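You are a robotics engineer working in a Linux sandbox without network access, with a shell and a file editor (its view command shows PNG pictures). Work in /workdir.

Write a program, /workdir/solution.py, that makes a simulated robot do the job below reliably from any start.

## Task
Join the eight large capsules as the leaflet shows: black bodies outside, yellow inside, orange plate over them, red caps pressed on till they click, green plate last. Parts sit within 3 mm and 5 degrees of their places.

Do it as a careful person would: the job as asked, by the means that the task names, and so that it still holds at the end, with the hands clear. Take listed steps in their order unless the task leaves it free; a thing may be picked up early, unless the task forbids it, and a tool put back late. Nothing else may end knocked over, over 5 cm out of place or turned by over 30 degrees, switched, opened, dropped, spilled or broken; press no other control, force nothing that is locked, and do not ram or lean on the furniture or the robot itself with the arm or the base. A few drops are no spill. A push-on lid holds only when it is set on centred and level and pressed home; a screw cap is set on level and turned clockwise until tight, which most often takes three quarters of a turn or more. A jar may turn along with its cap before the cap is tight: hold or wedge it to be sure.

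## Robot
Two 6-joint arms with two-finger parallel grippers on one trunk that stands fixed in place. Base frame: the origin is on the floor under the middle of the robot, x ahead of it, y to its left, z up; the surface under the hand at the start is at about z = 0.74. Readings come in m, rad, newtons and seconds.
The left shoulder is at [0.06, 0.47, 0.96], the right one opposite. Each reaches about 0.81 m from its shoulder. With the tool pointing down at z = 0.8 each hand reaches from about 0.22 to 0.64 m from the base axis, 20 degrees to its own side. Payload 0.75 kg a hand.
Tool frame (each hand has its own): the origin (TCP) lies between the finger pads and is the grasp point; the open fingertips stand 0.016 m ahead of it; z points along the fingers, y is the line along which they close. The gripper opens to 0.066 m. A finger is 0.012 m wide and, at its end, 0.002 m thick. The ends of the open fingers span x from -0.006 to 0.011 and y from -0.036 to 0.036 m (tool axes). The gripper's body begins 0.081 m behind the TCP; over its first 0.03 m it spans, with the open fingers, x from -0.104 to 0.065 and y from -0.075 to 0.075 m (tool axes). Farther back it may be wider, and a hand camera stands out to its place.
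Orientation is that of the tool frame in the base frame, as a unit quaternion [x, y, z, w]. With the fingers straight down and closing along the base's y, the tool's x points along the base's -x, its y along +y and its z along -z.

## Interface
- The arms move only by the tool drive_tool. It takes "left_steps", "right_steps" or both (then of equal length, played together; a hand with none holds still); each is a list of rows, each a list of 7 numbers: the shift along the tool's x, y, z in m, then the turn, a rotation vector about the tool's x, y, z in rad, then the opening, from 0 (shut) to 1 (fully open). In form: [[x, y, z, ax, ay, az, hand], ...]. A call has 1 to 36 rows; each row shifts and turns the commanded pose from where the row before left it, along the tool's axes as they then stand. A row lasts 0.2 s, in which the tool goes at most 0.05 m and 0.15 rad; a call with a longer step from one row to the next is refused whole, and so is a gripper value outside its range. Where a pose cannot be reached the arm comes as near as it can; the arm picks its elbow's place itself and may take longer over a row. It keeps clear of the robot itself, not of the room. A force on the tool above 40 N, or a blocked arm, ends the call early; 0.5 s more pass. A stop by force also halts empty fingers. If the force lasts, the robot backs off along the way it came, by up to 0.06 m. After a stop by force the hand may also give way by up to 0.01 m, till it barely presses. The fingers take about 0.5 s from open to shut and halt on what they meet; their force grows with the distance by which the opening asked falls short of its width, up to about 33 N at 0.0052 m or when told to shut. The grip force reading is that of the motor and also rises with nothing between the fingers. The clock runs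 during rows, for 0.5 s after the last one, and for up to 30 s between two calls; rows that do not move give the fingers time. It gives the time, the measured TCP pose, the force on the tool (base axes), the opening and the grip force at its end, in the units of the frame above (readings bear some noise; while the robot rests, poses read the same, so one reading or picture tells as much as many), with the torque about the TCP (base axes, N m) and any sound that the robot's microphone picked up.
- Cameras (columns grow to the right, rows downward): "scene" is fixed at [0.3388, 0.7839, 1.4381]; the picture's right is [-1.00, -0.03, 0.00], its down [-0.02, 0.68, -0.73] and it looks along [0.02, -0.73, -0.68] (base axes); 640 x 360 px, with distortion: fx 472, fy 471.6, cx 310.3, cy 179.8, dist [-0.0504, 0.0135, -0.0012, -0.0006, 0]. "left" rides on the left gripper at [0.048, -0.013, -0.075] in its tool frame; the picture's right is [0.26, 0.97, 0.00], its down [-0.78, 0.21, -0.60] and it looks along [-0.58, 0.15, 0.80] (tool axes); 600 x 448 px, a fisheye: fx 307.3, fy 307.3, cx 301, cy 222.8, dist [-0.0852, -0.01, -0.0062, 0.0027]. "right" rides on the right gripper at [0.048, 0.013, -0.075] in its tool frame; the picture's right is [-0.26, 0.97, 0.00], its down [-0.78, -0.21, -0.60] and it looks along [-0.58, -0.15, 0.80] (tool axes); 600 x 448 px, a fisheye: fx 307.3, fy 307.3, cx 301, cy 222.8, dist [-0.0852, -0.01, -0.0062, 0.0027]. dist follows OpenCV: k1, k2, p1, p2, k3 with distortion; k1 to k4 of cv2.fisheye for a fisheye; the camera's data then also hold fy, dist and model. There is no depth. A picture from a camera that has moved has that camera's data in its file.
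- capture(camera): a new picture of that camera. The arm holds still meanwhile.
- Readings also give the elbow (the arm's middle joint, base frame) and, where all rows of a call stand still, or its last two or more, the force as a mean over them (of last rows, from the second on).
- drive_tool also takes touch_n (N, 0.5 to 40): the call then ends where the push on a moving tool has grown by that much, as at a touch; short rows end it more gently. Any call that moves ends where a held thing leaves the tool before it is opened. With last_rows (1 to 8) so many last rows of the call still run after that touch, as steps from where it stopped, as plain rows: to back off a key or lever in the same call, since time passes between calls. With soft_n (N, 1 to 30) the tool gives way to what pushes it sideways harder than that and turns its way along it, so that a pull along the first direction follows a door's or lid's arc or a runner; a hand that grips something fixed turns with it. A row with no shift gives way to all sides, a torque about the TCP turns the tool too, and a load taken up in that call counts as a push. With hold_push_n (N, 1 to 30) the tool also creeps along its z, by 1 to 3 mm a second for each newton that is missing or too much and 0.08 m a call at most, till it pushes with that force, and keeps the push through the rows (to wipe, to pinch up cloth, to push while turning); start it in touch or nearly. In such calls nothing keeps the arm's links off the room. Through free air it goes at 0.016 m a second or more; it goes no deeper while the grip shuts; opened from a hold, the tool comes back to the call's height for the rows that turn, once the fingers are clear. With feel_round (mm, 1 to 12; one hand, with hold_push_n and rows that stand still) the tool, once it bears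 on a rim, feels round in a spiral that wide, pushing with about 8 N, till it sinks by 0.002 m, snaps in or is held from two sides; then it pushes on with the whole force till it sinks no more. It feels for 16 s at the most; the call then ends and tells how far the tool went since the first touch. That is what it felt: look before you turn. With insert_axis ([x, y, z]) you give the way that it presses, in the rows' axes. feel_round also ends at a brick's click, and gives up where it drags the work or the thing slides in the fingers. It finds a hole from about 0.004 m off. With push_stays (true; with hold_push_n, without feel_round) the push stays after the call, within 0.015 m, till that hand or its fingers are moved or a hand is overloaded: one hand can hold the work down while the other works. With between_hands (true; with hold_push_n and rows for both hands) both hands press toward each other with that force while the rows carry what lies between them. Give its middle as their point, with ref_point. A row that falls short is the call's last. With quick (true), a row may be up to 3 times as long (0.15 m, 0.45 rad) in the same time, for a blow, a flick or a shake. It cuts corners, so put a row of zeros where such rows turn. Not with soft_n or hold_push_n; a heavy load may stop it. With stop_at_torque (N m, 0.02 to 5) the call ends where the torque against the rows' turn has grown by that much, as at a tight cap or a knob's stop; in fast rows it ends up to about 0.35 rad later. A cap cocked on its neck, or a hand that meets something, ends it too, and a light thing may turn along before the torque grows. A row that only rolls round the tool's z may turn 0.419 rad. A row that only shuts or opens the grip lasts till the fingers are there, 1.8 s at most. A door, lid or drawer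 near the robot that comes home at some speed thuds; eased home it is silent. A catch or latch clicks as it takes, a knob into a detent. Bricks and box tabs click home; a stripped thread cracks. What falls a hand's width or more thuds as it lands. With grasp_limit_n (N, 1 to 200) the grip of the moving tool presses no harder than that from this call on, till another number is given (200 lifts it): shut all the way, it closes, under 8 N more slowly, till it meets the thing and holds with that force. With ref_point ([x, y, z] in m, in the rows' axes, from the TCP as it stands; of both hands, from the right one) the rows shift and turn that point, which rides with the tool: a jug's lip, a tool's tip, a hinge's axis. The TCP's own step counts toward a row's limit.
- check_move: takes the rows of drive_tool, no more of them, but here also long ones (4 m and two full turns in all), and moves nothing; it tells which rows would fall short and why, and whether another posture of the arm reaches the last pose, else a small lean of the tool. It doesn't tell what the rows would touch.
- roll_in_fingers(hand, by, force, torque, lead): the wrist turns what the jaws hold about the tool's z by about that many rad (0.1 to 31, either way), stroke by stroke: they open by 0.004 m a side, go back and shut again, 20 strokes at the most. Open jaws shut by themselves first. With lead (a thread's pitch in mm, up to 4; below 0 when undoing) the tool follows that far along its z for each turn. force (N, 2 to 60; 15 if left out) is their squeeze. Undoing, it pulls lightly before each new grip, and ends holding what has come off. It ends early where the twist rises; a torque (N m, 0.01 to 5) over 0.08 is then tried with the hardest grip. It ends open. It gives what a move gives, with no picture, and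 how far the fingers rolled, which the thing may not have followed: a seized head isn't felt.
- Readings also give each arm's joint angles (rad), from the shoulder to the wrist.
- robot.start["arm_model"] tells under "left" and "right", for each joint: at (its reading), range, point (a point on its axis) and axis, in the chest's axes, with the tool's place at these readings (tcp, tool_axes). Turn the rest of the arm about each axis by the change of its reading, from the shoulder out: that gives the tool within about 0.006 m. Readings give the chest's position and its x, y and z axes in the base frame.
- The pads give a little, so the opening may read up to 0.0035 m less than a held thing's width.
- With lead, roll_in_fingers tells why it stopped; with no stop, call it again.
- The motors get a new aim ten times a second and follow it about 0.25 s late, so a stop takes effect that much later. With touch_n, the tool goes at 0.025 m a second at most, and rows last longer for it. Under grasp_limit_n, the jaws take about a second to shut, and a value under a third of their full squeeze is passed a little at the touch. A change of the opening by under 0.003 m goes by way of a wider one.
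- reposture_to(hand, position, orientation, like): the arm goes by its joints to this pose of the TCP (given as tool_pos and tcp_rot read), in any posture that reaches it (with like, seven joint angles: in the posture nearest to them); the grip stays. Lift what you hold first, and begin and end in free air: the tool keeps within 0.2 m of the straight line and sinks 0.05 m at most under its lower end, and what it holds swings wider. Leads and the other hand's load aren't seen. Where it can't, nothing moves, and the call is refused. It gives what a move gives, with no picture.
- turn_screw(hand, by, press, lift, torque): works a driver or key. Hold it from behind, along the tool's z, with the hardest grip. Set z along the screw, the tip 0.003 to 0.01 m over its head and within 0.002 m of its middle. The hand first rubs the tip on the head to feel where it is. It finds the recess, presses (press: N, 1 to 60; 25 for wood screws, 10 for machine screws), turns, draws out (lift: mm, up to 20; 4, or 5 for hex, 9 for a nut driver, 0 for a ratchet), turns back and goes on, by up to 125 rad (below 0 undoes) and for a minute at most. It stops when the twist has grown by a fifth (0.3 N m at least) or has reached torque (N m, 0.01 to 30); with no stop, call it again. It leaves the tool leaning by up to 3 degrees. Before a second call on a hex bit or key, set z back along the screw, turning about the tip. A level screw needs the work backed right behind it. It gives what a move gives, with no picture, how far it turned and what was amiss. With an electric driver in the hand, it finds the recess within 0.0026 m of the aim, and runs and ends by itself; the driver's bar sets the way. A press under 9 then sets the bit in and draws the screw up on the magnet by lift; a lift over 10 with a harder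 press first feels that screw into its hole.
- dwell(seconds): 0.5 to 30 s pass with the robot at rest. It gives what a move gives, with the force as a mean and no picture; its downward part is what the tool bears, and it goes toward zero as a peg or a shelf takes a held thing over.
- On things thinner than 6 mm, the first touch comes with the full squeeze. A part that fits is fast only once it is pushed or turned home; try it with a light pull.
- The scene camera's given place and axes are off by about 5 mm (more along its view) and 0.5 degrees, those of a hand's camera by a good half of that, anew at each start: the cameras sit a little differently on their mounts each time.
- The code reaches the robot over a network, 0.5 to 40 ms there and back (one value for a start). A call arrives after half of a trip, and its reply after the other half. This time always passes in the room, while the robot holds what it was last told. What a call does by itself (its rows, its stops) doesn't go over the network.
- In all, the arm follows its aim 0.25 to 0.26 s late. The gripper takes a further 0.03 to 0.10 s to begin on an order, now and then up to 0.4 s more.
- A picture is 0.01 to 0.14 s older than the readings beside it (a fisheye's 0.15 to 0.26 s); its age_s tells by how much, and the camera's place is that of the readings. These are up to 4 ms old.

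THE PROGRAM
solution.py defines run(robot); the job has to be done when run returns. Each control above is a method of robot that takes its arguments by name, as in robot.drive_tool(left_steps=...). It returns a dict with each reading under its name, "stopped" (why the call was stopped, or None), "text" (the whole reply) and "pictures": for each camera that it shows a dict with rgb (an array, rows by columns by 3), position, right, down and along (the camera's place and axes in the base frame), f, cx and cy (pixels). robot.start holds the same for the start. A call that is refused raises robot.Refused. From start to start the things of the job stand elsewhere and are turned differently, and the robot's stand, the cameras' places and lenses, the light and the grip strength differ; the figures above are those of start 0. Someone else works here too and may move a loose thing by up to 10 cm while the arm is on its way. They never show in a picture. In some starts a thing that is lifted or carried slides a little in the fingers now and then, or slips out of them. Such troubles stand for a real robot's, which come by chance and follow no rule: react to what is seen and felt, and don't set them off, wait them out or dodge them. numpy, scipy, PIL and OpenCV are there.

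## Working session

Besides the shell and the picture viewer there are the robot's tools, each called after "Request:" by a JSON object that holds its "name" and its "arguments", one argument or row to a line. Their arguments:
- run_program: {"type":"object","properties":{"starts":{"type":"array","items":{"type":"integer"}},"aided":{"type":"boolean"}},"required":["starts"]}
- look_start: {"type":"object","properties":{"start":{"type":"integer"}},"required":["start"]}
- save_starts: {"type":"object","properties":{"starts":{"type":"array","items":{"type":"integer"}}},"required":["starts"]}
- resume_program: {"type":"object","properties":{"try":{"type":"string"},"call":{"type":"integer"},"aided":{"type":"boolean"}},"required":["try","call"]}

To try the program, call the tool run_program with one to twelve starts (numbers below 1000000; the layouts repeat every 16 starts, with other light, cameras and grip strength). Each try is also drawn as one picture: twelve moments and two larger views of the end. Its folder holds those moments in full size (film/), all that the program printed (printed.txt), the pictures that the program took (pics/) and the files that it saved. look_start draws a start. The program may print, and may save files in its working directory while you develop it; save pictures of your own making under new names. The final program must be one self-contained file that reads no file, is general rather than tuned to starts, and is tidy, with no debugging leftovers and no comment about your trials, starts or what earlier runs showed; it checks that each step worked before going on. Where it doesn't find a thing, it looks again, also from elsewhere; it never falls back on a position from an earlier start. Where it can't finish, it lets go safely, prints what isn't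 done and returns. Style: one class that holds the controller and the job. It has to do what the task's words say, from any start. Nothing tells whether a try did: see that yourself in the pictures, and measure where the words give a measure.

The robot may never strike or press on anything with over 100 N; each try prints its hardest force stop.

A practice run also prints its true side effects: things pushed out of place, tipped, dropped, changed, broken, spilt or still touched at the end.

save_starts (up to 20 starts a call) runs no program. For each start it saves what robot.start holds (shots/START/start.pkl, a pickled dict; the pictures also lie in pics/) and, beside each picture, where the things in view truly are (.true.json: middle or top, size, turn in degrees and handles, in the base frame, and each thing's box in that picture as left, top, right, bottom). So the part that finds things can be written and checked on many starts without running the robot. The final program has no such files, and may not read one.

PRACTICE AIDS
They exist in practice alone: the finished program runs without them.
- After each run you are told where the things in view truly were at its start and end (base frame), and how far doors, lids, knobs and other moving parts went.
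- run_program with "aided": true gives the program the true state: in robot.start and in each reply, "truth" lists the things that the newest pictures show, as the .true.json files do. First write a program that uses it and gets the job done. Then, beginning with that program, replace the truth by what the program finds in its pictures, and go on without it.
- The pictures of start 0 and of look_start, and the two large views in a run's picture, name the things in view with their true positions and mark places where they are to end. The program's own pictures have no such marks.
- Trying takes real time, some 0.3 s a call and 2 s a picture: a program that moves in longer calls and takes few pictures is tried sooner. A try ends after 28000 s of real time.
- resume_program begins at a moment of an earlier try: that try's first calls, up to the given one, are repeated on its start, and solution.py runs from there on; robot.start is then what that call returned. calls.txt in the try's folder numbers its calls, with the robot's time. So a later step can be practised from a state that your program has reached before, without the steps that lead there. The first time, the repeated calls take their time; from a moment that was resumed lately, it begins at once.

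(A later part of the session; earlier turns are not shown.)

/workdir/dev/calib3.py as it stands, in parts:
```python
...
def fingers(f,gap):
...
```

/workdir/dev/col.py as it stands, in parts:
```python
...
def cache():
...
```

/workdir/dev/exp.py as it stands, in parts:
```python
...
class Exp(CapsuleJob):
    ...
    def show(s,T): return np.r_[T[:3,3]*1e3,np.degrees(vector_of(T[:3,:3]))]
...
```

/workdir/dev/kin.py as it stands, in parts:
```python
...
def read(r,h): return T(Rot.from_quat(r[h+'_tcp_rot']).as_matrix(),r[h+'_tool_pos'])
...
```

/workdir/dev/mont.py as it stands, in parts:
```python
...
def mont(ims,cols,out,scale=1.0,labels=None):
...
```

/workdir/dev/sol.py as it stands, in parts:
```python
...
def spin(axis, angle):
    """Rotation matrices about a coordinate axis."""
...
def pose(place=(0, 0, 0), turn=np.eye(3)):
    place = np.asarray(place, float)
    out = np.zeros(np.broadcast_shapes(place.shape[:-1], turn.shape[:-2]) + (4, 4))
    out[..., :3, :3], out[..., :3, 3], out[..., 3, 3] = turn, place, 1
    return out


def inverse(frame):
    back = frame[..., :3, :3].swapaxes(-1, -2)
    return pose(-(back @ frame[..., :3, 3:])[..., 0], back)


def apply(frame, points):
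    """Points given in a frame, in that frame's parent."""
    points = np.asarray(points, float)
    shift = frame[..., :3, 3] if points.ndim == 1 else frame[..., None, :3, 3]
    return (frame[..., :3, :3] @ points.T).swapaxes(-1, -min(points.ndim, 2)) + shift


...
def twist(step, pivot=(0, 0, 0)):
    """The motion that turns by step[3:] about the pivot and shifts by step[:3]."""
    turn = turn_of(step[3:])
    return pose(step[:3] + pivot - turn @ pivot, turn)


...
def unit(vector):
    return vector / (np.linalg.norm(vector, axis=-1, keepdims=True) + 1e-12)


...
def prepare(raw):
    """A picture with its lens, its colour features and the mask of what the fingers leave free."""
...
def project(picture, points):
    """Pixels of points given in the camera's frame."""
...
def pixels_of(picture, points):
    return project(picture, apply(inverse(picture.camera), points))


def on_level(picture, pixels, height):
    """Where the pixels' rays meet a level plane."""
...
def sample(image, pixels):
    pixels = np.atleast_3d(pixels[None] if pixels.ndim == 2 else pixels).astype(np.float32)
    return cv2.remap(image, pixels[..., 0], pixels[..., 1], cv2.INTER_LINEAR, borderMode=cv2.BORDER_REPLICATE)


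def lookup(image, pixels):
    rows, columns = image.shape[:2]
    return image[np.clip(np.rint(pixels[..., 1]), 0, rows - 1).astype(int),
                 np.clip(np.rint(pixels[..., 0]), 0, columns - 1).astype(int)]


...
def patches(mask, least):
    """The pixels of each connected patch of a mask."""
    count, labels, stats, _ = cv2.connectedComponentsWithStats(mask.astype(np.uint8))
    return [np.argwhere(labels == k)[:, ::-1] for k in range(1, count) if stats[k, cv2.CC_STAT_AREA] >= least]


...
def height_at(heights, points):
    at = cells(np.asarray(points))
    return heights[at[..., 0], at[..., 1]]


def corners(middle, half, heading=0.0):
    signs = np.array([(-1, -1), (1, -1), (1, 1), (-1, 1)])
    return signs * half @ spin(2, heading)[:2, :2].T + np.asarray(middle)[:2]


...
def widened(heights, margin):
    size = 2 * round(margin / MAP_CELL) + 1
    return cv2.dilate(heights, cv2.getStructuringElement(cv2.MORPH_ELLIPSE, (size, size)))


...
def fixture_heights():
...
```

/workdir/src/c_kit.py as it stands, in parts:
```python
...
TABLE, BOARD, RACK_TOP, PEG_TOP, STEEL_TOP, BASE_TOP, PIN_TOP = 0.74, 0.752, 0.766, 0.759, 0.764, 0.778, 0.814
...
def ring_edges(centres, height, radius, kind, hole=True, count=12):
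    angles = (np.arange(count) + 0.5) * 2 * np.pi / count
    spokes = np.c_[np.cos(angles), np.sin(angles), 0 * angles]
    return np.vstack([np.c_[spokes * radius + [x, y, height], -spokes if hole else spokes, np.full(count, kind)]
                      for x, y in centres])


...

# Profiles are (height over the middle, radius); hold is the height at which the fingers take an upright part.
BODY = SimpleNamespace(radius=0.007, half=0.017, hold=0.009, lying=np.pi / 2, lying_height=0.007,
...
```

View /workdir/v/a.png

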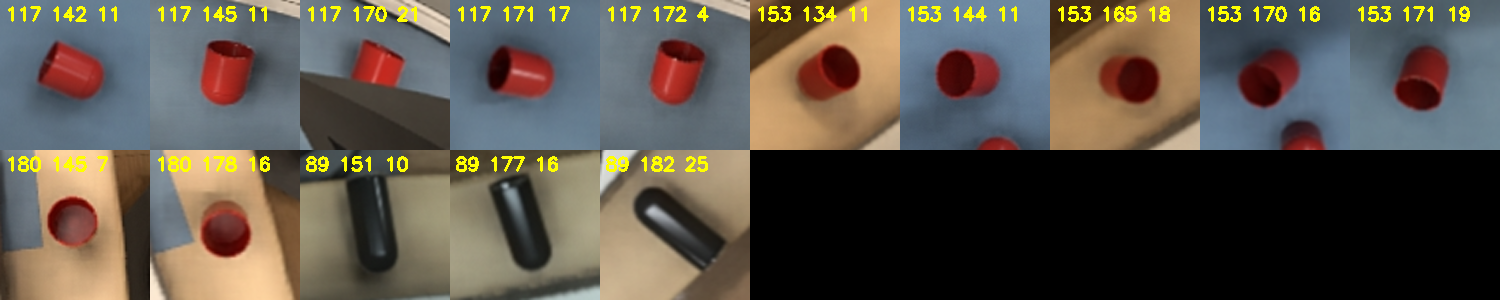

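```bash
cd /workdir; python - <<'EOF'
s=open('src/c_kit.py').read()
i=s.index('# Profiles are')
s=s[:i]+'''def solid(profile, **facts):
    """A part that is round about its z; the profile lists height over its middle and radius, in mm."""
    rings = [ring_edges([(0, 0)], height, radius, 0, count=24)[:, :3] for height, radius in np.array(profile) / 1e3]
    return SimpleNamespace(hull=np.vstack(rings), mouth=rings[0], half=rings[-1][0, 2],
                           radius=max(radius for _, radius in profile) / 1e3, **facts)


# hold is the height at which the fingers take an upright part, tilts are those at which it comes to rest.
BODY = solid([(-17, 1.8), (-16.2, 3.8), (-14.5, 5.7), (-12.3, 6.7), (-10, 7), (17, 7)],
             hold=0.009, tilts=(0, np.pi / 2), hollow=False)
CAP = solid([(-10.2, 8.4), (4, 8.4), (6, 7.9), (8, 6.5), (9.4, 4.4), (10.2, 1.5)],
            hold=0.001, tilts=(0, 2.04, 2.67, np.pi), hollow=True)
SHAPES = {"yellow": BODY, "black": BODY, "red": CAP}


'''
open('src/c_kit.py','w').write(s)
EOF
cat > src/e_parts.py <<'EOF'
# ---------------------------------------------------------------------------------------------- finding parts


def ramp(values, middle, width):
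    return np.clip((values - middle) / width + 0.5, 0, 1)


def colour_maps(picture, white):
    """How much each pixel looks like each kind of thing, given the features of the white board."""
    light, warmth, green = np.moveaxis(picture.features - white.astype(np.float32), -1, 0)
    red_green, green_blue = warmth / 2 - green, warmth / 2 + green
    tests = {"red": [ramp(-green, 0.2, 0.2)],
             "yellow": [ramp(green_blue, 0.54, 0.2), ramp(-red_green, -0.56, 0.12), ramp(red_green, 0.05, 0.1)],
             "black": [ramp(-light, 0.8, 0.4), ramp(-np.abs(red_green - 0.03), -0.22, 0.1),
                       ramp(-np.abs(green_blue - 0.03), -0.25, 0.1)],
             "orange": [ramp(red_green, 0.45, 0.2), ramp(green, -0.1, 0.1), ramp(green_blue, 0.3, 0.2)],
             "green": [ramp(green, 0.16, 0.12), ramp(-red_green, 0.15, 0.1)]}
    return {kind: np.minimum.reduce(maps) for kind, maps in tests.items()}


def contour(pixels):
    return cv2.convexHull(np.asarray(pixels, np.float32))[:, 0]


def silhouette(picture, frame, points):
    return contour(pixels_of(picture, apply(frame, points)))


def centroid(polygon):
    moments = cv2.moments(polygon)
    return np.array([moments["m10"], moments["m01"]]) / moments["m00"] if moments["m00"] > 0 else polygon.mean(0)


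def overlap(one, other):
    """The shared area of two convex polygons over their joint area."""
    shared = max(cv2.intersectConvexConvex(one, other)[0], 0)
    return shared / (cv2.contourArea(one) + cv2.contourArea(other) - shared + 1e-6)


def covered(shape, polygons):
    mask = np.zeros(shape[:2], np.uint8)
    for polygon in polygons:
        cv2.fillConvexPoly(mask, np.rint(polygon.clip(-2000, 2000) * 16).astype(np.int32), 1, shift=4)
    return mask > 0


def solid_outline(kind, count=48):
    """The outline of a body or cap against whatever is neither of its colour nor as dark as the fingers."""
    hull = SHAPES[kind].hull

    def outline(picture, view):
        pixels = project(picture, apply(view, hull))
        ring = cv2.convexHull(pixels.astype(np.float32), returnPoints=False)[:, 0]
        ring = np.r_[ring, ring[0]]
        way = np.r_[0, np.cumsum(np.linalg.norm(np.diff(pixels[ring], axis=0), axis=1))]
        marks = (np.arange(count) + 0.5) / count * way[-1]
        along = np.array([np.interp(marks, way, column) for column in np.c_[hull[ring], pixels[ring]].T]).T
        points, pixels = along[:, :3], along[:, 3:]
        normals = unit((np.roll(pixels, 1, 0) - np.roll(pixels, -1, 0))[:, ::-1] * [1, -1])
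        normals *= np.sign((normals * (pixels - pixels.mean(0))).sum())

        def contrast(lines):
            own, dark = sample(picture.maps[kind], lines), sample(picture.maps["black"], lines)
            return own[:, :-4] - np.maximum(own, dark)[:, 4:]
        return SimpleNamespace(points=points, pixels=pixels, normals=normals, contrast=contrast)
    return outline


def part_turn(heading, tilt):
    """A part's axes when its top leans toward the heading."""
    return spin(2, heading) @ spin(1, tilt)


def tilt_of(frame):
    return np.arccos(np.clip(frame[2, 2], -1, 1))


def mouth_shade(picture, frame):
    """How much darker a cap is where its opening would show than elsewhere; 0 if no opening would show."""
    facing = -unit(picture.camera[:3, 3] - frame[:3, 3]) @ frame[:3, 2]
    if facing < 0.15:
        return 0.0
    whole, mouth = silhouette(picture, frame, CAP.hull), silhouette(picture, frame, CAP.mouth * [0.9, 0.9, 1])
    low = np.floor(whole.min(0)).astype(int).clip(0)
    window = np.s_[low[1]:int(whole[:, 1].max()) + 2, low[0]:int(whole[:, 0].max()) + 2]
    red = np.log(picture.colour[window][..., 0] + 15)
    if not red.size:
        return 0.0
    inside = covered(red.shape, [mouth - low])
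    outside = covered(red.shape, [whole - low]) & ~inside & (picture.maps["red"][window] > 0.7)
    if inside.sum() < 6:
        return 0.0
    return (np.median(red[outside]) if outside.sum() > 0.2 * inside.sum() else picture.white[0] - 0.3) - np.median(red[inside])


def resting_poses(picture, kind, patch, floor):
    """The ways a part may rest on the floor map so that it shows as this convex patch, the likeliest first."""
    shape, middle, found = SHAPES[kind], centroid(patch), []

    def rated(level, tilt, heading):
        turn = part_turn(heading, tilt)
        height = level - (shape.hull @ turn[2]).min()
        frame = pose(on_level(picture, middle, height)[0], turn)
        shown = silhouette(picture, frame, shape.hull)
        miss = middle - centroid(shown)
        frame = pose(on_level(picture, middle + miss, height)[0], turn)
        return SimpleNamespace(pose=frame, level=level, tilt=tilt, heading=heading, match=overlap(patch, shown + miss.astype(np.float32)))

    for level in (TABLE, BOARD):
        spot = on_level(picture, middle, level + shape.radius)[0]
        if not (np.abs(height_at(floor, corners(spot, np.full(2, 0.008))) - level) < 0.0075).any():
            continue
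        for tilt in shape.tilts:
            headings = np.arange(12 if 0 < tilt < np.pi else 1) * np.pi / 6
            options = sorted((rated(level, tilt, heading) for heading in headings), key=lambda option: -option.match)
            opposite = [option for option in options if np.cos(option.heading - options[0].heading) < 0]
            for option in options[:1] + opposite[:1]:
                for step in (0.26, 0.13, 0.06) if len(headings) > 1 else ():
                    option = max(option, *(rated(level, tilt, option.heading + turn) for turn in (-step, step)),
                                 key=lambda option: option.match)
                shade = mouth_shade(picture, option.pose) if shape.hollow else 0.0
                option.shade = shade
                option.score = option.match + (0.25 * np.clip(shade - 0.2, -0.3, 0.3) if shade else 0) + 0.02 * (tilt == 0)
                found.append(option)
    return sorted(found, key=lambda option: -option.score)


EOF
cd dev; cat > e3.py <<'EOF'
from col import *
C=cache(); floor=fixture_heights()
gx,gy=np.meshgrid(np.arange(-.19,.12,.01),np.arange(-.31,.31,.01)); G=np.c_[gx.ravel(),gy.ravel(),np.full(gx.size,BOARD)]
G=G[height_at(widened(fixture_heights(),0.02),G)<BOARD+.001]
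W={}
def prep(l):
    p=prepare(l['raw']); p.camera=l['camera']; px=pixels_of(p,G); ok=lookup(p.free,px)&(unit(apply(inverse(p.camera),G))[:,2]>0.6); key=l['run'],l['side']
    if ok.sum()>40: W[key]=np.median(lookup(p.features,px[ok]),0)
    p.white=W.get(key,np.array([5.3,.1,.03])); p.maps=colour_maps(p,p.white); return p
if __name__=='__main__':
    ims=[]
    for i in eval(sys.argv[1]):
        l=C[i]; p=prep(l); im=l['raw']['rgb'].astype(float)*0.5
        for k,c in dict(red=(255,0,255),yellow=(255,255,0),black=(0,0,255),orange=(255,128,0),green=(0,255,0)).items():
            m=p.maps[k][...,None]; im=im*(1-m)+m*np.array(c)
        ims.append(im.astype(np.uint8)[...,::-1])
    mont(ims,3,'/workdir/v/a.png',0.9,eval(sys.argv[1]))
EOF
python e3.py "[2,20,41,58,77,95,112,150,240]"
```

```text
(no output)
```

View /workdir/v/a.png

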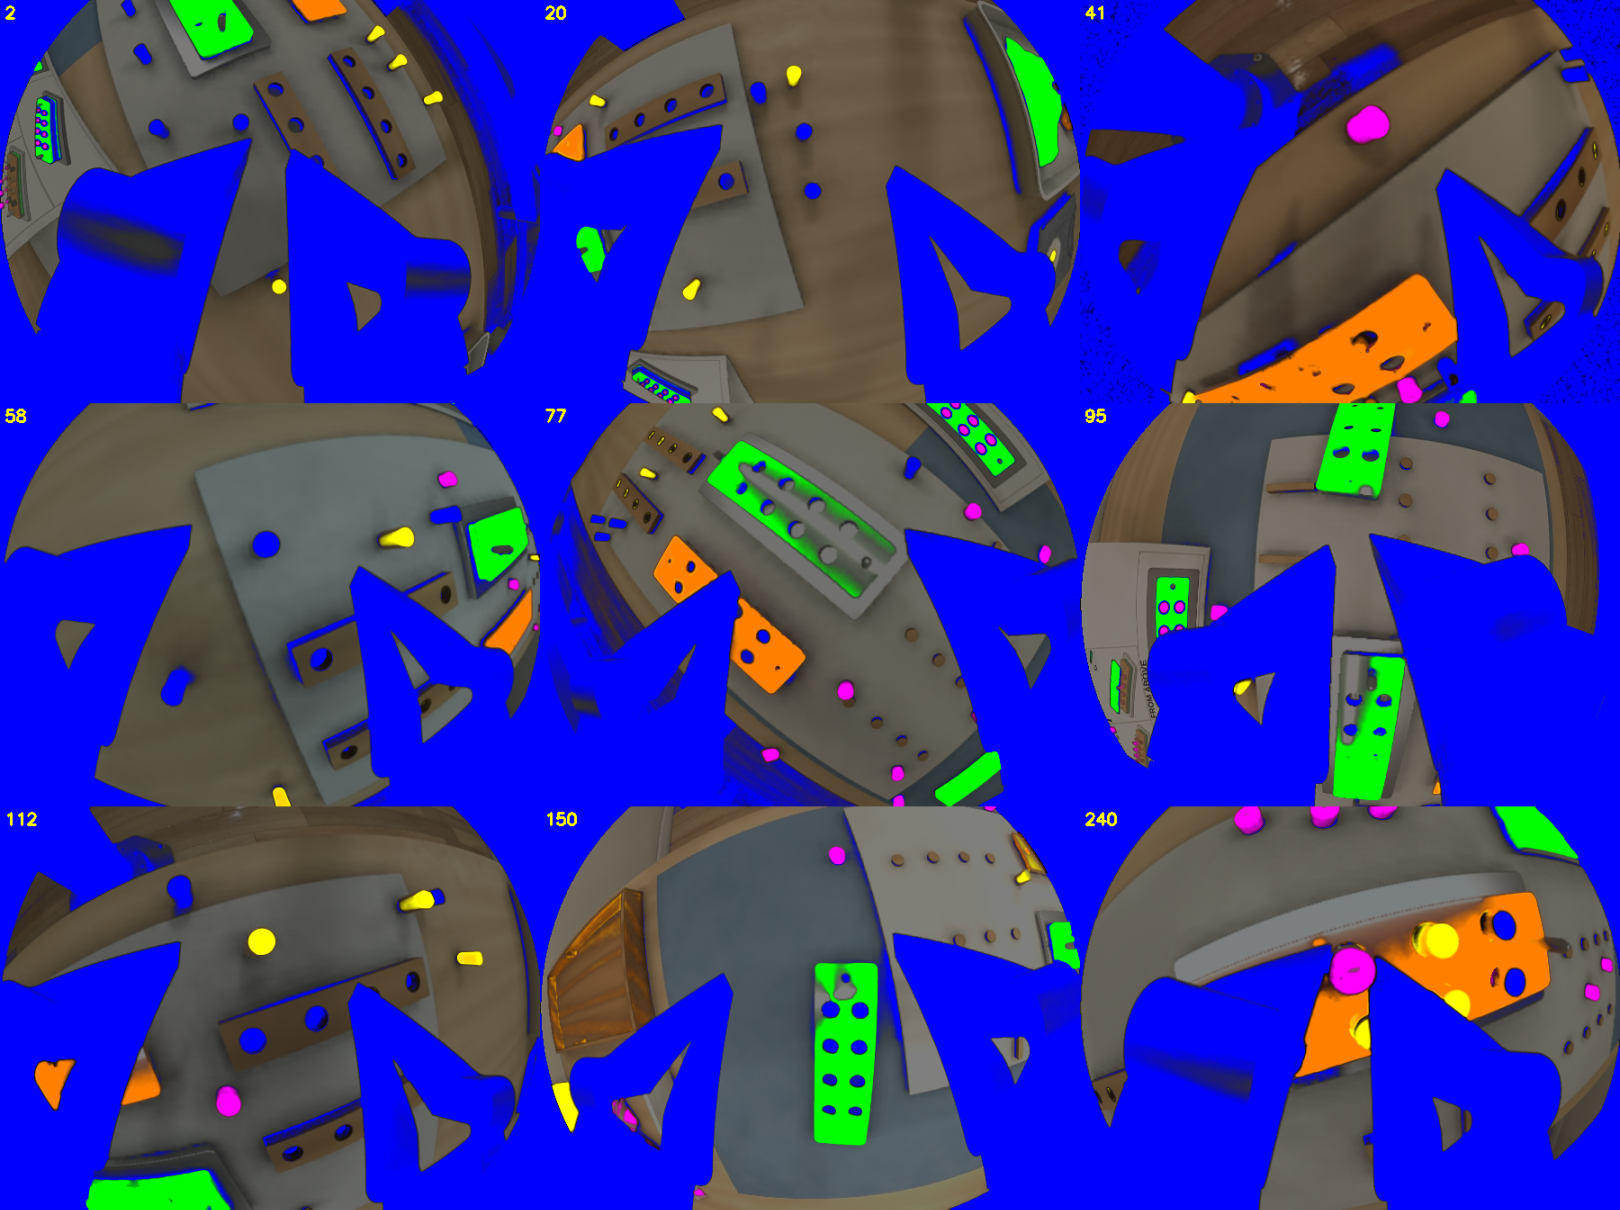

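```bash
cd /workdir; cat >> src/e_parts.py <<'EOF'
def refined(picture, kind, frame, spreads):
    """A part's pose fitted to its outline; spreads are along and about the fixture's axes."""
    spread = np.kron(np.eye(2), frame[:3, :3].T) * spreads
    found = fit(picture, inverse(picture.camera) @ frame, solid_outline(kind), spread, blurs=(2, 1.2, 0.8, 0.6), noise=1.5)
    return frame @ twist(found.step), found.share


def sightings(picture, floor, holes):
    """The loose bodies and caps that a picture shows whole; dark patches at the holes are passed over."""
    found, clear = [], cv2.erode(picture.free.astype(np.uint8), np.ones((3, 3))) > 0
    holes = pixels_of(picture, holes)
    for kind, shape in SHAPES.items():
        mask = cv2.morphologyEx((picture.maps[kind] > 0.5).astype(np.uint8), cv2.MORPH_OPEN, np.ones((3, 3)))
        for pixels in patches(mask, 25):
            middle = pixels.mean(0)
            spot = on_level(picture, middle, BOARD)[0]
            distance = np.linalg.norm(spot - picture.camera[:3, 3])
            size = picture.focal[0] * shape.radius / distance
            if not 1.8 < len(pixels) / size ** 2 < 16 or not lookup(clear, pixels).all():
                continue
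            if kind == "black" and np.linalg.norm(holes - middle, axis=1).min() < 0.6 * size:
                continue
            patch = contour((pixels[:, None] + [(-0.4, 0), (0.4, 0), (0, -0.4), (0, 0.4)]).reshape(-1, 2))
            options = resting_poses(picture, kind, patch, floor) if len(pixels) > 0.75 * cv2.contourArea(patch) else []
            if options and options[0].match > 0.62:
                best = options[0]
                rivals = [option.score for option in options if option.pose[:3, 2] @ best.pose[:3, 2] < 0.95]
                best.kind, best.distance, best.lead = kind, distance, best.score - max(rivals, default=0)
                lying = 0.1 * (0 < best.tilt < np.pi)
                best.pose, best.share = refined(picture, kind, best.pose, [0.002, 0.002, 0.0002, 0.005, 0.005, lying])
                found.append(best)
    return found


EOF
cd dev; cat > e4.py <<'EOF'
from e3 import *
np.set_printoptions(precision=1)
holes=np.vstack([np.c_[RACK_HOLES,np.full(8,RACK_TOP)],np.c_[HOLES,np.full(8,BASE_TOP)],np.c_[HOLES,np.zeros(8)]+ORANGE_REST+0.003*UP])
x, y = np.indices(MAP_SHAPE) * MAP_CELL + MAP_CORNER[:, None, None]
floor=np.where((x<-0.25)|(x>0.3)|(np.abs(y)>0.58)|((x>0.19)&(np.abs(y)<0.27)),0,floor).astype(np.float32)
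R=[];FP=[];t0=time.time()
allt={}
for l in C:
    if l['tag']=='005':
        for t in l['truth'] or []: allt.setdefault(l['run'],{})[tuple(t['centre'])]=t
for i,l in enumerate(C):
    if l['tag'] not in ('005','hover','around','survey') or l['run'][:3] in('016','017'): continue
    p=prep(l); T=list(allt[l['run']].values()) if l['tag']=='005' else l['truth']
    for f in sightings(p,floor,holes):
        c=[t for t in T if KIND[t['name']]==f.kind]; t=min(c,key=lambda t:np.linalg.norm(t['centre']-l['O']-f.pose[:3,3])) if c else None
        e=(f.pose[:3,3]-(t['centre']-l['O']))*1e3 if t else np.full(3,99.)
        ob=np.degrees(np.arccos(unit(p.camera[:3,3]-f.pose[:3,3])[2]))
        row=dict(i=i,kind=f.kind,e=e,tilt=np.degrees(f.tilt),tt=t and t['tilt'],d=f.distance,ob=ob,match=f.match,lead=f.lead,share=f.share,shade=f.shade,pos=f.pose[:3,3],px=pixels_of(p,f.pose[:3,3]))
        (R if np.linalg.norm(e)<20 else FP).append(row)
print(len(R),len(FP),time.time()-t0)
pickle.dump((R,FP),open('/workdir/dev/det.pkl','wb'))
for lo,hi in ((0,.16),(.16,.22),(.22,.3),(.3,.4),(.4,9)):
  for k in SHAPES:
    r=[r for r in R if lo<r['d']<=hi and r['kind']==k]
    if r:
        E=np.array([np.hypot(*x['e'][:2]) for x in r]); print(lo,k,len(r),'err',np.percentile(E,[50,90,100]),'wrong tilt',sum(abs(x['tilt']-x['tt'])>10 for x in r),'match',np.percentile([x['match']*100 for x in r],[0,10,50]),'share',np.percentile([x['share']*100 for x in r],[0,10,50]))
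def pr(x): print(x['i'],x['kind'],x['pos']*1e3,'d%.2f ob%d tilt %d/%s m%.2f lead%.2f sh%.2f shade%.2f'%(x['d'],x['ob'],x['tilt'],x['tt'],x['match'],x['lead'],x['share'],x['shade']))
print('wrong'); [pr(x) for x in R if abs(x['tilt']-x['tt'])>10 and x['d']<0.3]
print('FP'); [pr(x) for x in FP[:40]]
EOF
python e4.py
```

```text
597 240 17.50497007369995
0 yellow 8 err [0.8 1.6 2.7] wrong tilt 0 match [74.8 83.3 91. ] share [31.  33.7 46.7]
0 black 7 err [0.3 4.7 8.1] wrong tilt 1 match [64.3 68.7 84.2] share [ 9.  13.4 55.3]
0 red 8 err [0.9 1.3 1.3] wrong tilt 2 match [76.  80.7 91.3] share [26.7 26.9 33.2]
0.16 yellow 19 err [0.3 0.7 1.7] wrong tilt 0 match [63.1 70.1 76.6] share [14.8 21.6 45.9]
0.16 black 25 err [ 0.3  5.2 12.5] wrong tilt 1 match [63.3 70.5 80.6] share [26.9 36.9 51. ]
0.16 red 35 err [0.8 2.2 3.2] wrong tilt 17 match [73.9 76.7 82.1] share [25.5 27.3 32.1]
0.22 yellow 32 err [ 1.  16.1 16.9] wrong tilt 12 match [62.1 65.3 78. ] share [ 5.  17.4 36.7]
0.22 black 45 err [ 0.3  7.2 11.5] wrong tilt 3 match [64.3 68.1 80.3] share [19.9 39.7 55.8]
0.22 red 117 err [0.8 2.9 9.2] wrong tilt 72 match [66.8 72.6 82.4] share [24.7 31.3 37.6]
0.3 yellow 31 err [12.1 14.1 15.5] wrong tilt 17 match [62.1 63.  72.4] share [17.7 24.6 39.8]
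0.3 black 62 err [ 2.4 12.2 16.1] wrong tilt 14 match [69.3 75.8 83.2] share [32.4 43.3 54. ]
0.3 red 123 err [ 1.4 12.8 16.2] wrong tilt 112 match [62.2 72.3 80.4] share [13.9 33.9 43.8]
0.4 yellow 8 err [16.1 17.5 19.2] wrong tilt 6 match [63.2 66.3 74.1] share [29.1 31.6 44.2]
0.4 black 18 err [11.5 15.7 16.8] wrong tilt 9 match [71.  77.6 82.4] share [32.2 38.5 52.9]
0.4 red 59 err [ 2.3  5.  12. ] wrong tilt 59 match [66.  70.1 77.7] share [16.8 22.9 37.6]
wrong
1 red [-69.2 -69.8 762.4] d0.27 ob23 tilt 152/0 m0.85 lead0.04 sh0.42 shade-0.08
5 red [  35.5 -173.8  761.7] d0.25 ob45 tilt 116/0 m0.86 lead0.08 sh0.41 shade0.31
5 red [-71.  -70.  761.7] d0.25 ob46 tilt 116/0 m0.87 lead0.11 sh0.41 shade0.43
7 red [-129.9 -164.9  762.4] d0.30 ob30 tilt 152/0 m0.85 lead0.08 sh0.38 shade0.02
10 red [-208.4 -229.   750.4] d0.27 ob21 tilt 152/0 m0.84 lead0.07 sh0.38 shade0.10
12 red [  77.  -217.   761.7] d0.24 ob37 tilt 116/0 m0.75 lead0.03 sh0.45 shade0.40
12 red [  35.9 -170.   761.7] d0.27 ob45 tilt 116/0 m0.82 lead0.12 sh0.36 shade0.38
13 red [  77.3 -218.2  762.4] d0.19 ob31 tilt 152/0 m0.82 lead0.03 sh0.30 shade-0.07
13 red [  35.5 -170.3  761.7] d0.23 ob44 tilt 116/0 m0.83 lead0.10 sh0.35 shade0.36
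14 red [-129.9 -165.   762.4] d0.17 ob27 tilt 152/0 m0.82 lead0.03 sh0.27 shade0.09
15 red [-208.9 -229.6  749.7] d0.21 ob37 tilt 116/0 m0.80 lead0.06 sh0.41 shade0.49
15 red [  36.6 -172.3  761.7] d0.22 ob40 tilt 116/0 m0.81 lead0.07 sh0.49 shade0.37
21 yellow [ 28.  151.4 759. ] d0.25 ob51 tilt 90/0 m0.87 lead0.01 sh0.23 shade0.00
23 red [ -97.2 -122.7  762.4] d0.28 ob25 tilt 152/0 m0.87 lead0.08 sh0.40 shade-0.05
25 red [ -97.7 -121.4  762.4] d0.28 ob25 tilt 152/0 m0.86 lead0.05 sh0.36 shade-0.12
26 red [-156.7 -221.2  762.4] d0.27 ob21 tilt 152/0 m0.84 lead0.02 sh0.45 shade-0.12
26 red [-198.4  -40.4  749.7] d0.30 ob34 tilt 116/0 m0.81 lead0.03 sh0.62 shade0.36
26 red [  40.3 -154.3  762.4] d0.28 ob27 tilt 152/0 m0.84 lead0.02 sh0.39 shade-0.21
31 yellow [-159.9  151.   758.9] d0.24 ob48 tilt 90/0 m0.79 lead0.02 sh0.16 shade0.00
31 red [-155.2 -223.2  761.7] d0.27 ob54 tilt 116/0 m0.82 lead0.05 sh0.37 shade0.23
31 red [ -95.8 -123.4  761.7] d0.22 ob44 tilt 116/0 m0.88 lead0.08 sh0.41 shade0.27
32 red [-155.4 -219.5  761.7] d0.22 ob42 tilt 116/0 m0.85 lead0.13 sh0.43 shade0.45
39 red [-227.5  121.9  749.7] d0.26 ob51 tilt 116/153 m0.87 lead0.04 sh0.31 shade-0.37
40 red [  28.3 -186.4  761.7] d0.28 ob45 tilt 116/0 m0.83 lead0.11 sh0.37 shade0.33
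41 red [-222.5  119.1  750.2] d0.13 ob11 tilt 180/153 m0.90 lead0.02 sh0.31 shade0.27
43 red [-67.1  43.8 762.4] d0.29 ob32 tilt 152/0 m0.83 lead0.04 sh0.36 shade-0.16
43 red [  28.9 -185.9  762.4] d0.27 ob24 tilt 152/0 m0.84 lead0.03 sh0.37 shade-0.17
44 red [-67.   44.4 762.3] d0.27 ob20 tilt 152/0 m0.80 lead0.00 sh0.45 shade-0.39
46 red [-219.4 -239.1  749.7] d0.29 ob33 tilt 116/0 m0.74 lead0.03 sh0.32 shade0.39
48 yellow [-70.6  29.9 758.9] d0.23 ob43 tilt 90/0 m0.70 lead0.02 sh0.05 shade0.00
48 red [-219.8 -240.3  749.7] d0.26 ob49 tilt 116/0 m0.83 lead0.07 sh0.42 shade0.31
49 yellow [-62.   28.1 758.9] d0.23 ob43 tilt 90/0 m0.68 lead0.02 sh0.08 shade0.00
49 red [-66.3  45.9 761.7] d0.25 ob46 tilt 116/0 m0.75 lead0.04 sh0.25 shade0.16
49 red [-218.6 -240.5  749.7] d0.23 ob42 tilt 116/0 m0.86 lead0.10 sh0.44 shade0.36
50 red [-67.7 -11.4 762.4] d0.29 ob26 tilt 152/0 m0.82 lead0.10 sh0.38 shade0.03
51 red [-67.  -11.4 762.4] d0.27 ob20 tilt 152/0 m0.81 lead0.02 sh0.44 shade-0.03
58 red [ 74.   97.8 761.7] d0.29 ob53 tilt 116/0 m0.82 lead0.12 sh0.34 shade0.24
61 red [ -53.4 -267.6  762.4] d0.27 ob25 tilt 152/0 m0.86 lead0.06 sh0.38 shade-0.10
62 red [-213.9 -186.3  750.4] d0.29 ob30 tilt 152/0 m0.83 lead0.01 sh0.39 shade0.02
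65 red [-215.6 -186.9  749.7] d0.23 ob44 tilt 116/0 m0.85 lead0.07 sh0.43 shade0.34
65 red [-66.9 -12.  762.4] d0.20 ob35 tilt 152/0 m0.84 lead0.01 sh0.27 shade0.27
66 red [-133.  -380.5  749.7] d0.27 ob45 tilt 116/153 m0.89 lead0.00 sh0.36 shade0.00
69 red [-180.2 -206.1  761.7] d0.23 ob46 tilt 116/0 m0.82 lead0.13 sh0.38 shade0.42
77 red [-101.6 -148.2  762.4] d0.28 ob23 tilt 152/0 m0.86 lead0.06 sh0.42 shade-0.07
79 red [-145.1 -272.9  762.4] d0.30 ob30 tilt 152/0 m0.83 lead0.06 sh0.41 shade0.03
80 red [ -31.5 -292.7  762.4] d0.28 ob23 tilt 152/0 m0.80 lead0.04 sh0.40 shade-0.14
81 red [ -31.4 -291.1  762.4] d0.28 ob23 tilt 152/0 m0.78 lead0.05 sh0.39 shade-0.18
82 red [-100.4 -149.1  761.7] d0.22 ob42 tilt 116/0 m0.84 lead0.08 sh0.39 shade0.30
83 red [-192.7 -332.2  749.7] d0.26 ob44 tilt 116/0 m0.91 lead0.14 sh0.33 shade0.51
83 red [ -32.1 -290.6  761.7] d0.23 ob36 tilt 116/0 m0.71 lead0.00 sh0.43 shade0.36
83 red [  40.6 -263.5  761.7] d0.26 ob45 tilt 116/0 m0.77 lead0.10 sh0.39 shade0.34
84 red [ -32.8 -292.   762.4] d0.19 ob35 tilt 152/0 m0.83 lead0.00 sh0.31 shade-0.05
84 red [  42.1 -263.5  761.7] d0.25 ob50 tilt 116/0 m0.83 lead0.10 sh0.38 shade0.31
85 red [  42.9 -266.5  761.7] d0.25 ob49 tilt 116/0 m0.85 lead0.13 sh0.43 shade0.37
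86 red [ 69.2 -35.1 762.4] d0.29 ob29 tilt 152/0 m0.78 lead0.09 sh0.35 shade-0.14
86 red [ -71.8 -106.6  762.4] d0.30 ob31 tilt 152/0 m0.86 lead0.07 sh0.35 shade-0.14
91 yellow [102.4  56.6 758.9] d0.24 ob41 tilt 90/0 m0.78 lead0.02 sh0.18 shade0.00
92 black [ 80.5 221.8 758.9] d0.24 ob42 tilt 90/0 m0.88 lead0.03 sh0.43 shade0.00
92 black [ 42.9 214.2 758.9] d0.23 ob41 tilt 90/0 m0.90 lead0.03 sh0.42 shade0.00
93 red [ 70.1 -35.1 762.4] d0.27 ob24 tilt 152/0 m0.88 lead0.06 sh0.39 shade-0.21
98 yellow [ 94.7  79.6 758.9] d0.22 ob45 tilt 90/0 m0.82 lead0.02 sh0.18 shade0.00
98 red [ 68.4 -35.1 762.4] d0.17 ob25 tilt 152/0 m0.82 lead0.01 sh0.28 shade-0.02
102 yellow [ 96.   20.6 758.9] d0.25 ob46 tilt 90/0 m0.81 lead0.02 sh0.24 shade0.00
103 red [ -79.3 -149.4  762.3] d0.25 ob55 tilt 152/0 m0.80 lead0.02 sh0.36 shade0.00
103 red [ -69.  -108.5  761.7] d0.24 ob53 tilt 116/0 m0.83 lead0.10 sh0.40 shade0.40
103 red [-222.5  -46.9  750.2] d0.14 ob8 tilt 0/180 m0.93 lead0.09 sh0.70 shade0.00
104 red [ -73.9 -153.   761.7] d0.24 ob46 tilt 116/0 m0.86 lead0.12 sh0.46 shade0.37
104 red [-222.5  -43.5  750.4] d0.18 ob17 tilt 152/180 m0.81 lead0.05 sh0.42 shade0.40
104 red [ -70.  -107.3  761.7] d0.24 ob45 tilt 116/0 m0.85 lead0.07 sh0.37 shade0.29
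105 red [ -71.7 -106.2  762.4] d0.19 ob27 tilt 152/0 m0.81 lead0.01 sh0.29 shade-0.09
106 red [131.7  52.  750.4] d0.29 ob31 tilt 152/0 m0.84 lead0.01 sh0.45 shade-0.05
107 red [-76.  133.3 762.4] d0.26 ob21 tilt 152/0 m0.82 lead0.03 sh0.40 shade-0.04
109 red [-75.9 132.5 762.4] d0.27 ob22 tilt 152/0 m0.84 lead0.02 sh0.40 shade-0.13
111 yellow [-162.8  164.9  758.9] d0.22 ob45 tilt 90/0 m0.84 lead0.03 sh0.24 shade0.00
112 red [-75.8 132.7 762.4] d0.19 ob26 tilt 152/0 m0.84 lead0.01 sh0.28 shade0.03
115 red [-148.8 -255.8  762.4] d0.30 ob31 tilt 152/0 m0.84 lead0.08 sh0.36 shade0.06
116 red [ -54.  -164.6  762.4] d0.27 ob22 tilt 152/0 m0.78 lead0.02 sh0.43 shade-0.15
119 red [  41.1 -340.7  749.7] d0.21 ob49 tilt 116/0 m0.85 lead0.02 sh0.41 shade0.50
121 red [  40.6 -342.5  749.7] d0.25 ob50 tilt 116/0 m0.84 lead0.02 sh0.35 shade0.41
122 red [-151.4 -255.1  761.7] d0.29 ob59 tilt 116/0 m0.80 lead0.06 sh0.27 shade0.27
132 red [ -77.2 -278.8  762.4] d0.30 ob29 tilt 152/0 m0.83 lead0.04 sh0.40 shade-0.14
133 red [-138.9 -281.9  762.4] d0.28 ob30 tilt 152/0 m0.84 lead0.02 sh0.40 shade-0.12
133 red [ -76.9 -279.4  762.4] d0.28 ob27 tilt 152/0 m0.82 lead0.01 sh0.37 shade-0.14
134 red [-138.9 -281.9  762.4] d0.28 ob29 tilt 152/0 m0.85 lead0.05 sh0.35 shade-0.09
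135 yellow [ 73.2 211.8 758.9] d0.29 ob54 tilt 90/0 m0.86 lead0.02 sh0.24 shade0.00
136 yellow [108.8   5.1 759. ] d0.30 ob49 tilt 90/0 m0.78 lead0.02 sh0.34 shade0.00
136 red [ 176.  -253.3  749.7] d0.23 ob31 tilt 116/0 m0.79 lead0.03 sh0.29 shade0.50
136 red [ -69.8 -220.8  761.7] d0.24 ob35 tilt 116/0 m0.78 lead0.02 sh0.47 shade0.31
136 red [ -77.9 -279.3  761.7] d0.25 ob40 tilt 116/0 m0.82 lead0.06 sh0.46 shade0.32
137 yellow [103.1   6.1 758.9] d0.30 ob51 tilt 90/0 m0.81 lead0.03 sh0.30 shade0.00
137 red [ -79.6 -279.6  761.7] d0.30 ob52 tilt 116/0 m0.82 lead0.08 sh0.36 shade0.33
137 red [ -71.3 -221.1  761.7] d0.28 ob49 tilt 116/0 m0.85 lead0.14 sh0.39 shade0.38
138 red [  19.7 -367.7  749.7] d0.25 ob51 tilt 116/0 m0.81 lead0.00 sh0.34 shade0.44
139 red [ 81.1  13.6 762.4] d0.27 ob21 tilt 152/0 m0.76 lead0.01 sh0.40 shade-0.19
144 black [-88.7 359.3 746.9] d0.24 ob41 tilt 90/0 m0.76 lead0.01 sh0.20 shade0.00
146 red [  29.1 -143.9  762.4] d0.30 ob29 tilt 152/0 m0.83 lead0.02 sh0.41 shade-0.17
147 red [-208.4  -94.3  750.4] d0.29 ob27 tilt 152/0 m0.83 lead0.02 sh0.38 shade-0.04
148 red [  51.7 -271.9  762.4] d0.29 ob26 tilt 152/0 m0.80 lead0.06 sh0.35 shade-0.23
149 red [-208.   -94.9  750.4] d0.29 ob30 tilt 152/0 m0.84 lead0.04 sh0.38 shade-0.13
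149 red [  28.3 -144.1  762.4] d0.27 ob23 tilt 152/0 m0.79 lead0.04 sh0.39 shade-0.24
151 yellow [ -76.4 -136.4  758.9] d0.28 ob54 tilt 90/0 m0.87 lead0.03 sh0.33 shade0.00
152 red [  29.  -144.6  762.3] d0.18 ob22 tilt 152/0 m0.78 lead0.01 sh0.34 shade-0.18
152 red [ 80.9  13.  762.4] d0.20 ob33 tilt 152/0 m0.83 lead0.01 sh0.32 shade0.00
172 black [-123.8  332.4  746.9] d0.21 ob44 tilt 90/0 m0.90 lead0.02 sh0.42 shade0.00
205 black [-124.   322.3  746.9] d0.11 ob7 tilt 90/0 m0.72 lead0.02 sh0.09 shade0.00
212 red [110.6  46.3 761.7] d0.20 ob35 tilt 116/0 m0.79 lead0.00 sh0.43 shade0.27
212 red [ 98.4   4.6 761.7] d0.23 ob43 tilt 116/0 m0.84 lead0.05 sh0.35 shade0.27
213 red [110.7  44.8 761.7] d0.17 ob46 tilt 116/0 m0.86 lead0.07 sh0.37 shade0.31
FP
0 yellow [-187.   144.4  746.9] d0.34 ob42 tilt 90/0 m0.74 lead0.00 sh0.13 shade0.00
1 red [  23.3 -133.8  761.7] d0.32 ob37 tilt 116/0 m0.75 lead0.04 sh0.51 shade0.35
2 yellow [-188.9  128.5  746.9] d0.37 ob44 tilt 90/0 m0.75 lead0.01 sh0.19 shade0.00
2 yellow [-195.1  174.8  746.9] d0.36 ob43 tilt 90/0 m0.71 lead0.01 sh0.16 shade0.00
3 red [-222.  -100.5  749.7] d0.40 ob51 tilt 116/0 m0.79 lead0.09 sh0.41 shade0.06
5 red [  22.8 -134.1  761.7] d0.23 ob40 tilt 116/0 m0.82 lead0.09 sh0.45 shade0.41
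7 red [  22.4 -132.8  762.2] d0.26 ob9 tilt 0/0 m0.74 lead0.13 sh0.36 shade0.00
8 yellow [-105.3   -0.7  769. ] d0.27 ob18 tilt 0/0 m0.70 lead0.17 sh0.03 shade0.00
8 red [  23.2 -133.2  762.4] d0.29 ob28 tilt 152/0 m0.82 lead0.08 sh0.35 shade-0.08
9 red [  23.1 -132.1  762.4] d0.28 ob25 tilt 152/0 m0.84 lead0.03 sh0.34 shade-0.20
9 red [-201.4   -9.   749.7] d0.40 ob50 tilt 116/0 m0.83 lead0.13 sh0.52 shade0.15
10 yellow [-103.8  -69.1  758.9] d0.31 ob36 tilt 90/0 m0.80 lead0.00 sh0.03 shade0.00
10 yellow [-213.7  258.   746.9] d0.57 ob63 tilt 90/0 m0.73 lead0.00 sh0.58 shade0.00
10 red [-220.3  -99.6  750.4] d0.31 ob36 tilt 152/0 m0.79 lead0.02 sh0.32 shade-0.00
11 yellow [-166.2  159.7  769. ] d0.67 ob67 tilt 0/0 m0.64 lead0.12 sh0.19 shade0.00
11 yellow [-217.   270.9  746.9] d0.72 ob69 tilt 90/0 m0.63 lead0.00 sh0.65 shade0.00
11 black [ 84.5  72.  758.9] d0.57 ob63 tilt 90/0 m0.76 lead0.00 sh0.45 shade0.00
11 black [-245.4  129.4  746.9] d0.60 ob65 tilt 90/0 m0.62 lead0.00 sh0.01 shade0.00
11 red [  23.5 -130.5  761.7] d0.39 ob49 tilt 116/0 m0.82 lead0.07 sh0.37 shade0.10
11 red [-196.7   -1.8  749.7] d0.49 ob59 tilt 116/0 m0.78 lead0.11 sh0.34 shade0.20
11 red [-221.4  -97.2  749.7] d0.42 ob53 tilt 116/0 m0.75 lead0.16 sh0.35 shade0.28
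12 black [  40.8 -337.8  757. ] d0.19 ob6 tilt 0/0 m0.67 lead0.35 sh0.07 shade0.00
12 black [   3.8 -313.4  757. ] d0.20 ob18 tilt 0/0 m0.69 lead0.25 sh0.15 shade0.00
12 red [  22.5 -129.7  761.7] d0.31 ob51 tilt 116/0 m0.82 lead0.07 sh0.33 shade0.26
13 yellow [-149.3  -64.1  758.9] d0.41 ob65 tilt 90/0 m0.65 lead0.00 sh0.09 shade0.00
13 black [ 111.5 -309.8  769. ] d0.17 ob1 tilt 0/0 m0.89 lead0.41 sh0.23 shade0.00
13 black [  75.7 -310.8  757. ] d0.17 ob11 tilt 0/0 m0.76 lead0.32 sh0.20 shade0.00
13 red [  22.1 -129.6  761.7] d0.27 ob51 tilt 116/0 m0.81 lead0.02 sh0.37 shade0.26
16 red [110.2  16.2 762.4] d0.27 ob25 tilt 152/0 m0.85 lead0.01 sh0.40 shade-0.20
17 red [118.3  15.5 750.4] d0.32 ob35 tilt 152/0 m0.86 lead0.02 sh0.50 shade-0.06
18 yellow [-187.2  126.6  746.9] d0.37 ob44 tilt 90/0 m0.74 lead0.02 sh0.26 shade0.00
18 red [110.1  16.7 761.7] d0.34 ob40 tilt 116/0 m0.79 lead0.02 sh0.58 shade0.20
22 red [110.6  15.5 761.7] d0.25 ob46 tilt 116/0 m0.86 lead0.08 sh0.36 shade0.23
24 red [123.6  17.5 749.7] d0.35 ob44 tilt 116/0 m0.86 lead0.11 sh0.57 shade0.37
25 yellow [-172.3  152.9  758.9] d0.45 ob55 tilt 90/0 m0.67 lead0.02 sh0.34 shade0.00
25 red [-208.3 -281.3  749.7] d0.35 ob44 tilt 116/0 m0.70 lead0.02 sh0.44 shade0.10
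25 red [110.6  17.6 761.7] d0.33 ob40 tilt 116/0 m0.76 lead0.03 sh0.55 shade0.31
26 red [-205.5 -280.5  750.4] d0.30 ob34 tilt 152/0 m0.86 lead0.04 sh0.39 shade0.01
27 black [  51.3 -312.7  757. ] d0.26 ob15 tilt 0/0 m0.68 lead0.24 sh0.23 shade0.00
29 black [  52.  -312.6  757. ] d0.17 ob11 tilt 0/0 m0.81 lead0.34 sh0.17 shade0.00
```

```bash
cd /workdir/dev; cat > e5.py <<'EOF'
from e3 import *
rows=[]
for i,l in enumerate(C):
    if l['tag'] not in('005','hover','around'): continue
    for t in l['truth'] or []:
        k=KIND[t['name']]; c=np.array(t['centre'])-l['O']
        if k not in SHAPES or t['tilt']>20 or c[2]>.775: continue
        v=apply(inverse(l['camera']),c); d=np.linalg.norm(v)
        if v[2]/d<0.72 or d>0.3: continue
        rows.append((k,d,i,c))
ims=[];lab=[]
for kind,n in (('red',20),('yellow',10),('black',10)):
    r=sorted([r for r in rows if r[0]==kind],key=lambda r:r[1]); got=[]
    for k,d,i,c in r:
        l=C[i]; p=prep(l); q=pixels_of(p,c)
        if k!='black' and lookup(p.maps[k],q)<.5: continue
        if k=='black' and not lookup(p.free,q): continue
        R=int(0.024/d*307); q0=np.rint(q).astype(int); im=cv2.getRectSubPix(l['raw']['rgb'],(2*R+1,2*R+1),tuple(q0.astype(float))); S=150/(2*R+1)
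        im=cv2.resize(im[...,::-1],(150,150),interpolation=cv2.INTER_CUBIC)
        for x in silhouette(p,pose(c),SHAPES[k].hull): cv2.circle(im,tuple(np.rint((x-q0+R+.5)*S-.5).astype(int).tolist()),0,(255,255,0),-1)
        m=cv2.getRectSubPix(p.maps[k].astype(np.float32),(2*R+1,2*R+1),tuple(q0.astype(float))); m=(cv2.resize(m,(150,150))>.5).astype(np.uint8)
        cv2.drawContours(im,cv2.findContours(m,cv2.RETR_LIST,cv2.CHAIN_APPROX_NONE)[0],-1,(0,255,0),1)
        got.append((im,f"{i} {int(d*1e3)} {int(np.degrees(np.arccos(unit(p.camera[:3,3]-c)[2])))}"))
    idx=(np.linspace(0,1,n)**2*(len(got)-1)).astype(int); idx=np.maximum(idx,np.arange(n))
    ims+=[got[j][0] for j in idx]; lab+=[got[j][1] for j in idx]
mont(ims,10,'/workdir/v/a.png',1,lab)
EOF
python e5.py
```

```text
(no output)
```

View /workdir/v/a.png

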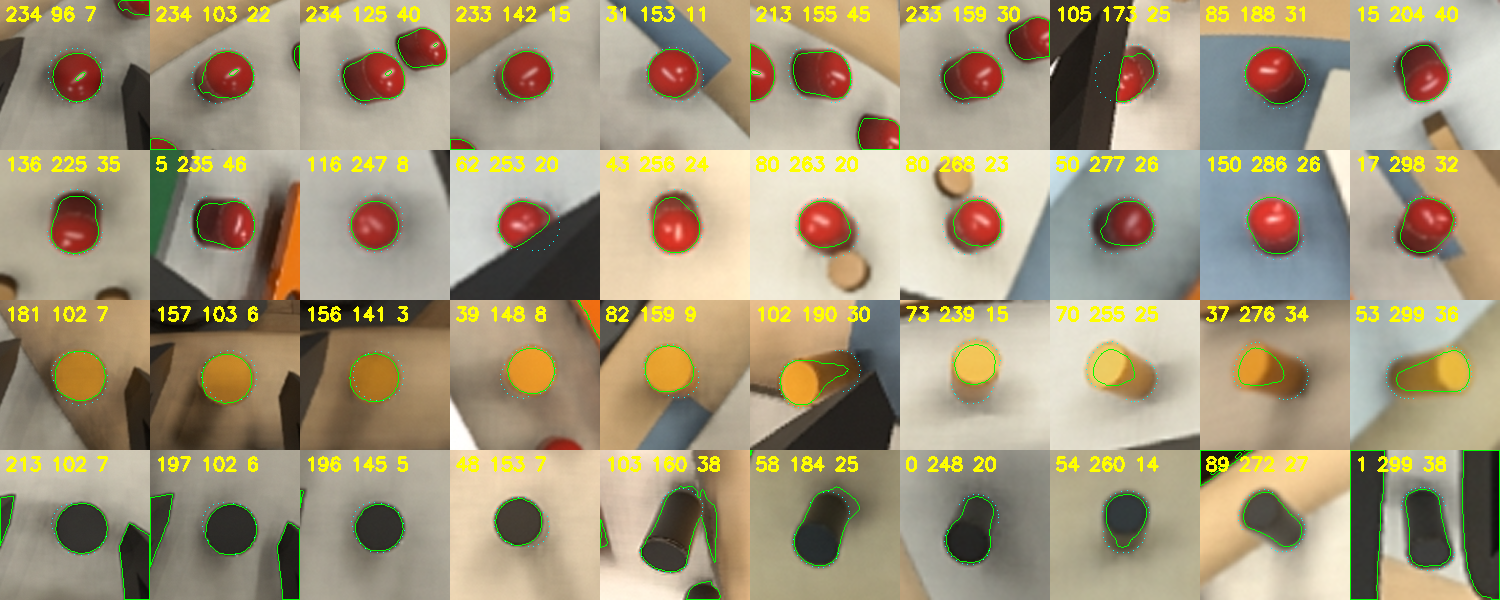

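```bash
cd /workdir/dev; cat > e6.py <<'EOF'
from e3 import *
np.set_printoptions(precision=2)
ims=[];lab=[];S={}
for i,l in enumerate(C):
    if l['tag'] not in('005','hover','around'): continue
    p=None
    for t in l['truth'] or []:
        k=KIND[t['name']]; c=np.array(t['centre'])-l['O']
        if k!='red' or c[2]>.775: continue
        v=apply(inverse(l['camera']),c); d=np.linalg.norm(v)
        if v[2]/d<0.7 or d>0.3: continue
        p=p or prep(l); q=pixels_of(p,c); m=covered(p.free.shape,[silhouette(p,pose(c),CAP.hull*1.2)])
        if not p.free[m].all(): continue
        m&=p.maps['red']>.5
        if m.sum()<30: continue
        L=np.log(p.colour+15); w=p.white; wr=np.array([w[0]+w[1]/2,w[0]+w[2],w[0]-w[1]/2]); L=L-wr
        ob=int(np.degrees(np.arccos(unit(p.camera[:3,3]-c)[2])))
        S.setdefault((t['tilt'],d<0.2),[]).append(np.r_[np.percentile(L[m][:,1],[10,30]),np.percentile(L[m][:,0],[20,50,85]),ob,d])
        if d<(0.2 if t['tilt']==0 else 0.27):
            R=int(0.02/d*307); g=cv2.getRectSubPix(np.dstack([L[...,0]+1.2,L[...,1]+2.3,L[...,1]+2.3]).astype(np.float32),(2*R+1,2*R+1),tuple(q.astype(float)))
            g=(np.vstack([g[...,0],g[...,1]])*200).clip(0,255).astype(np.uint8); ims.append(cv2.cvtColor(cv2.resize(g,(100,200),interpolation=cv2.INTER_CUBIC),cv2.COLOR_GRAY2BGR)); lab.append(f"{t['tilt']} {ob}")
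for k,v in sorted(S.items()): print(k,len(v),'min',np.min(v,0),'max',np.max(v,0))
o=sorted(range(len(ims)),key=lambda i:(int(lab[i].split()[0]),int(lab[i].split()[1])))
mont([ims[i] for i in o],15,'/workdir/v/a.png',1,[lab[i] for i in o])
EOF
python e6.py
```

```text
(0, np.False_) 112 min [-1.8  -1.67 -1.   -0.61 -0.34  3.    0.2 ] max [-1.08 -1.02 -0.12  0.01  0.12 57.    0.3 ]
(0, np.True_) 29 min [-1.61 -1.53 -0.99 -0.59 -0.28  7.    0.1 ] max [-1.25 -1.17 -0.2  -0.1   0.04 45.    0.19]
(117, np.False_) 3 min [-2.14 -1.55 -0.86 -0.46 -0.2  14.    0.24] max [-1.42 -1.27 -0.5  -0.17 -0.01 51.    0.27]
(117, np.True_) 4 min [-2.45 -1.44 -0.76 -0.31 -0.18  4.    0.14] max [-1.43 -1.34 -0.48 -0.17 -0.03 17.    0.17]
(153, np.False_) 3 min [-2.34 -2.03 -1.02 -0.88 -0.67 27.    0.29] max [-2.03 -1.53 -0.78 -0.46 -0.39 30.    0.29]
(153, np.True_) 5 min [-2.42 -2.29 -1.05 -0.9  -0.48 11.    0.13] max [-2.21 -2.07 -0.91 -0.54 -0.37 19.    0.17]
(180, np.True_) 2 min [-2.35 -1.93 -0.97 -0.79 -0.53  7.    0.15] max [-2.26 -1.6  -0.89 -0.6  -0.45 16.    0.18]
```

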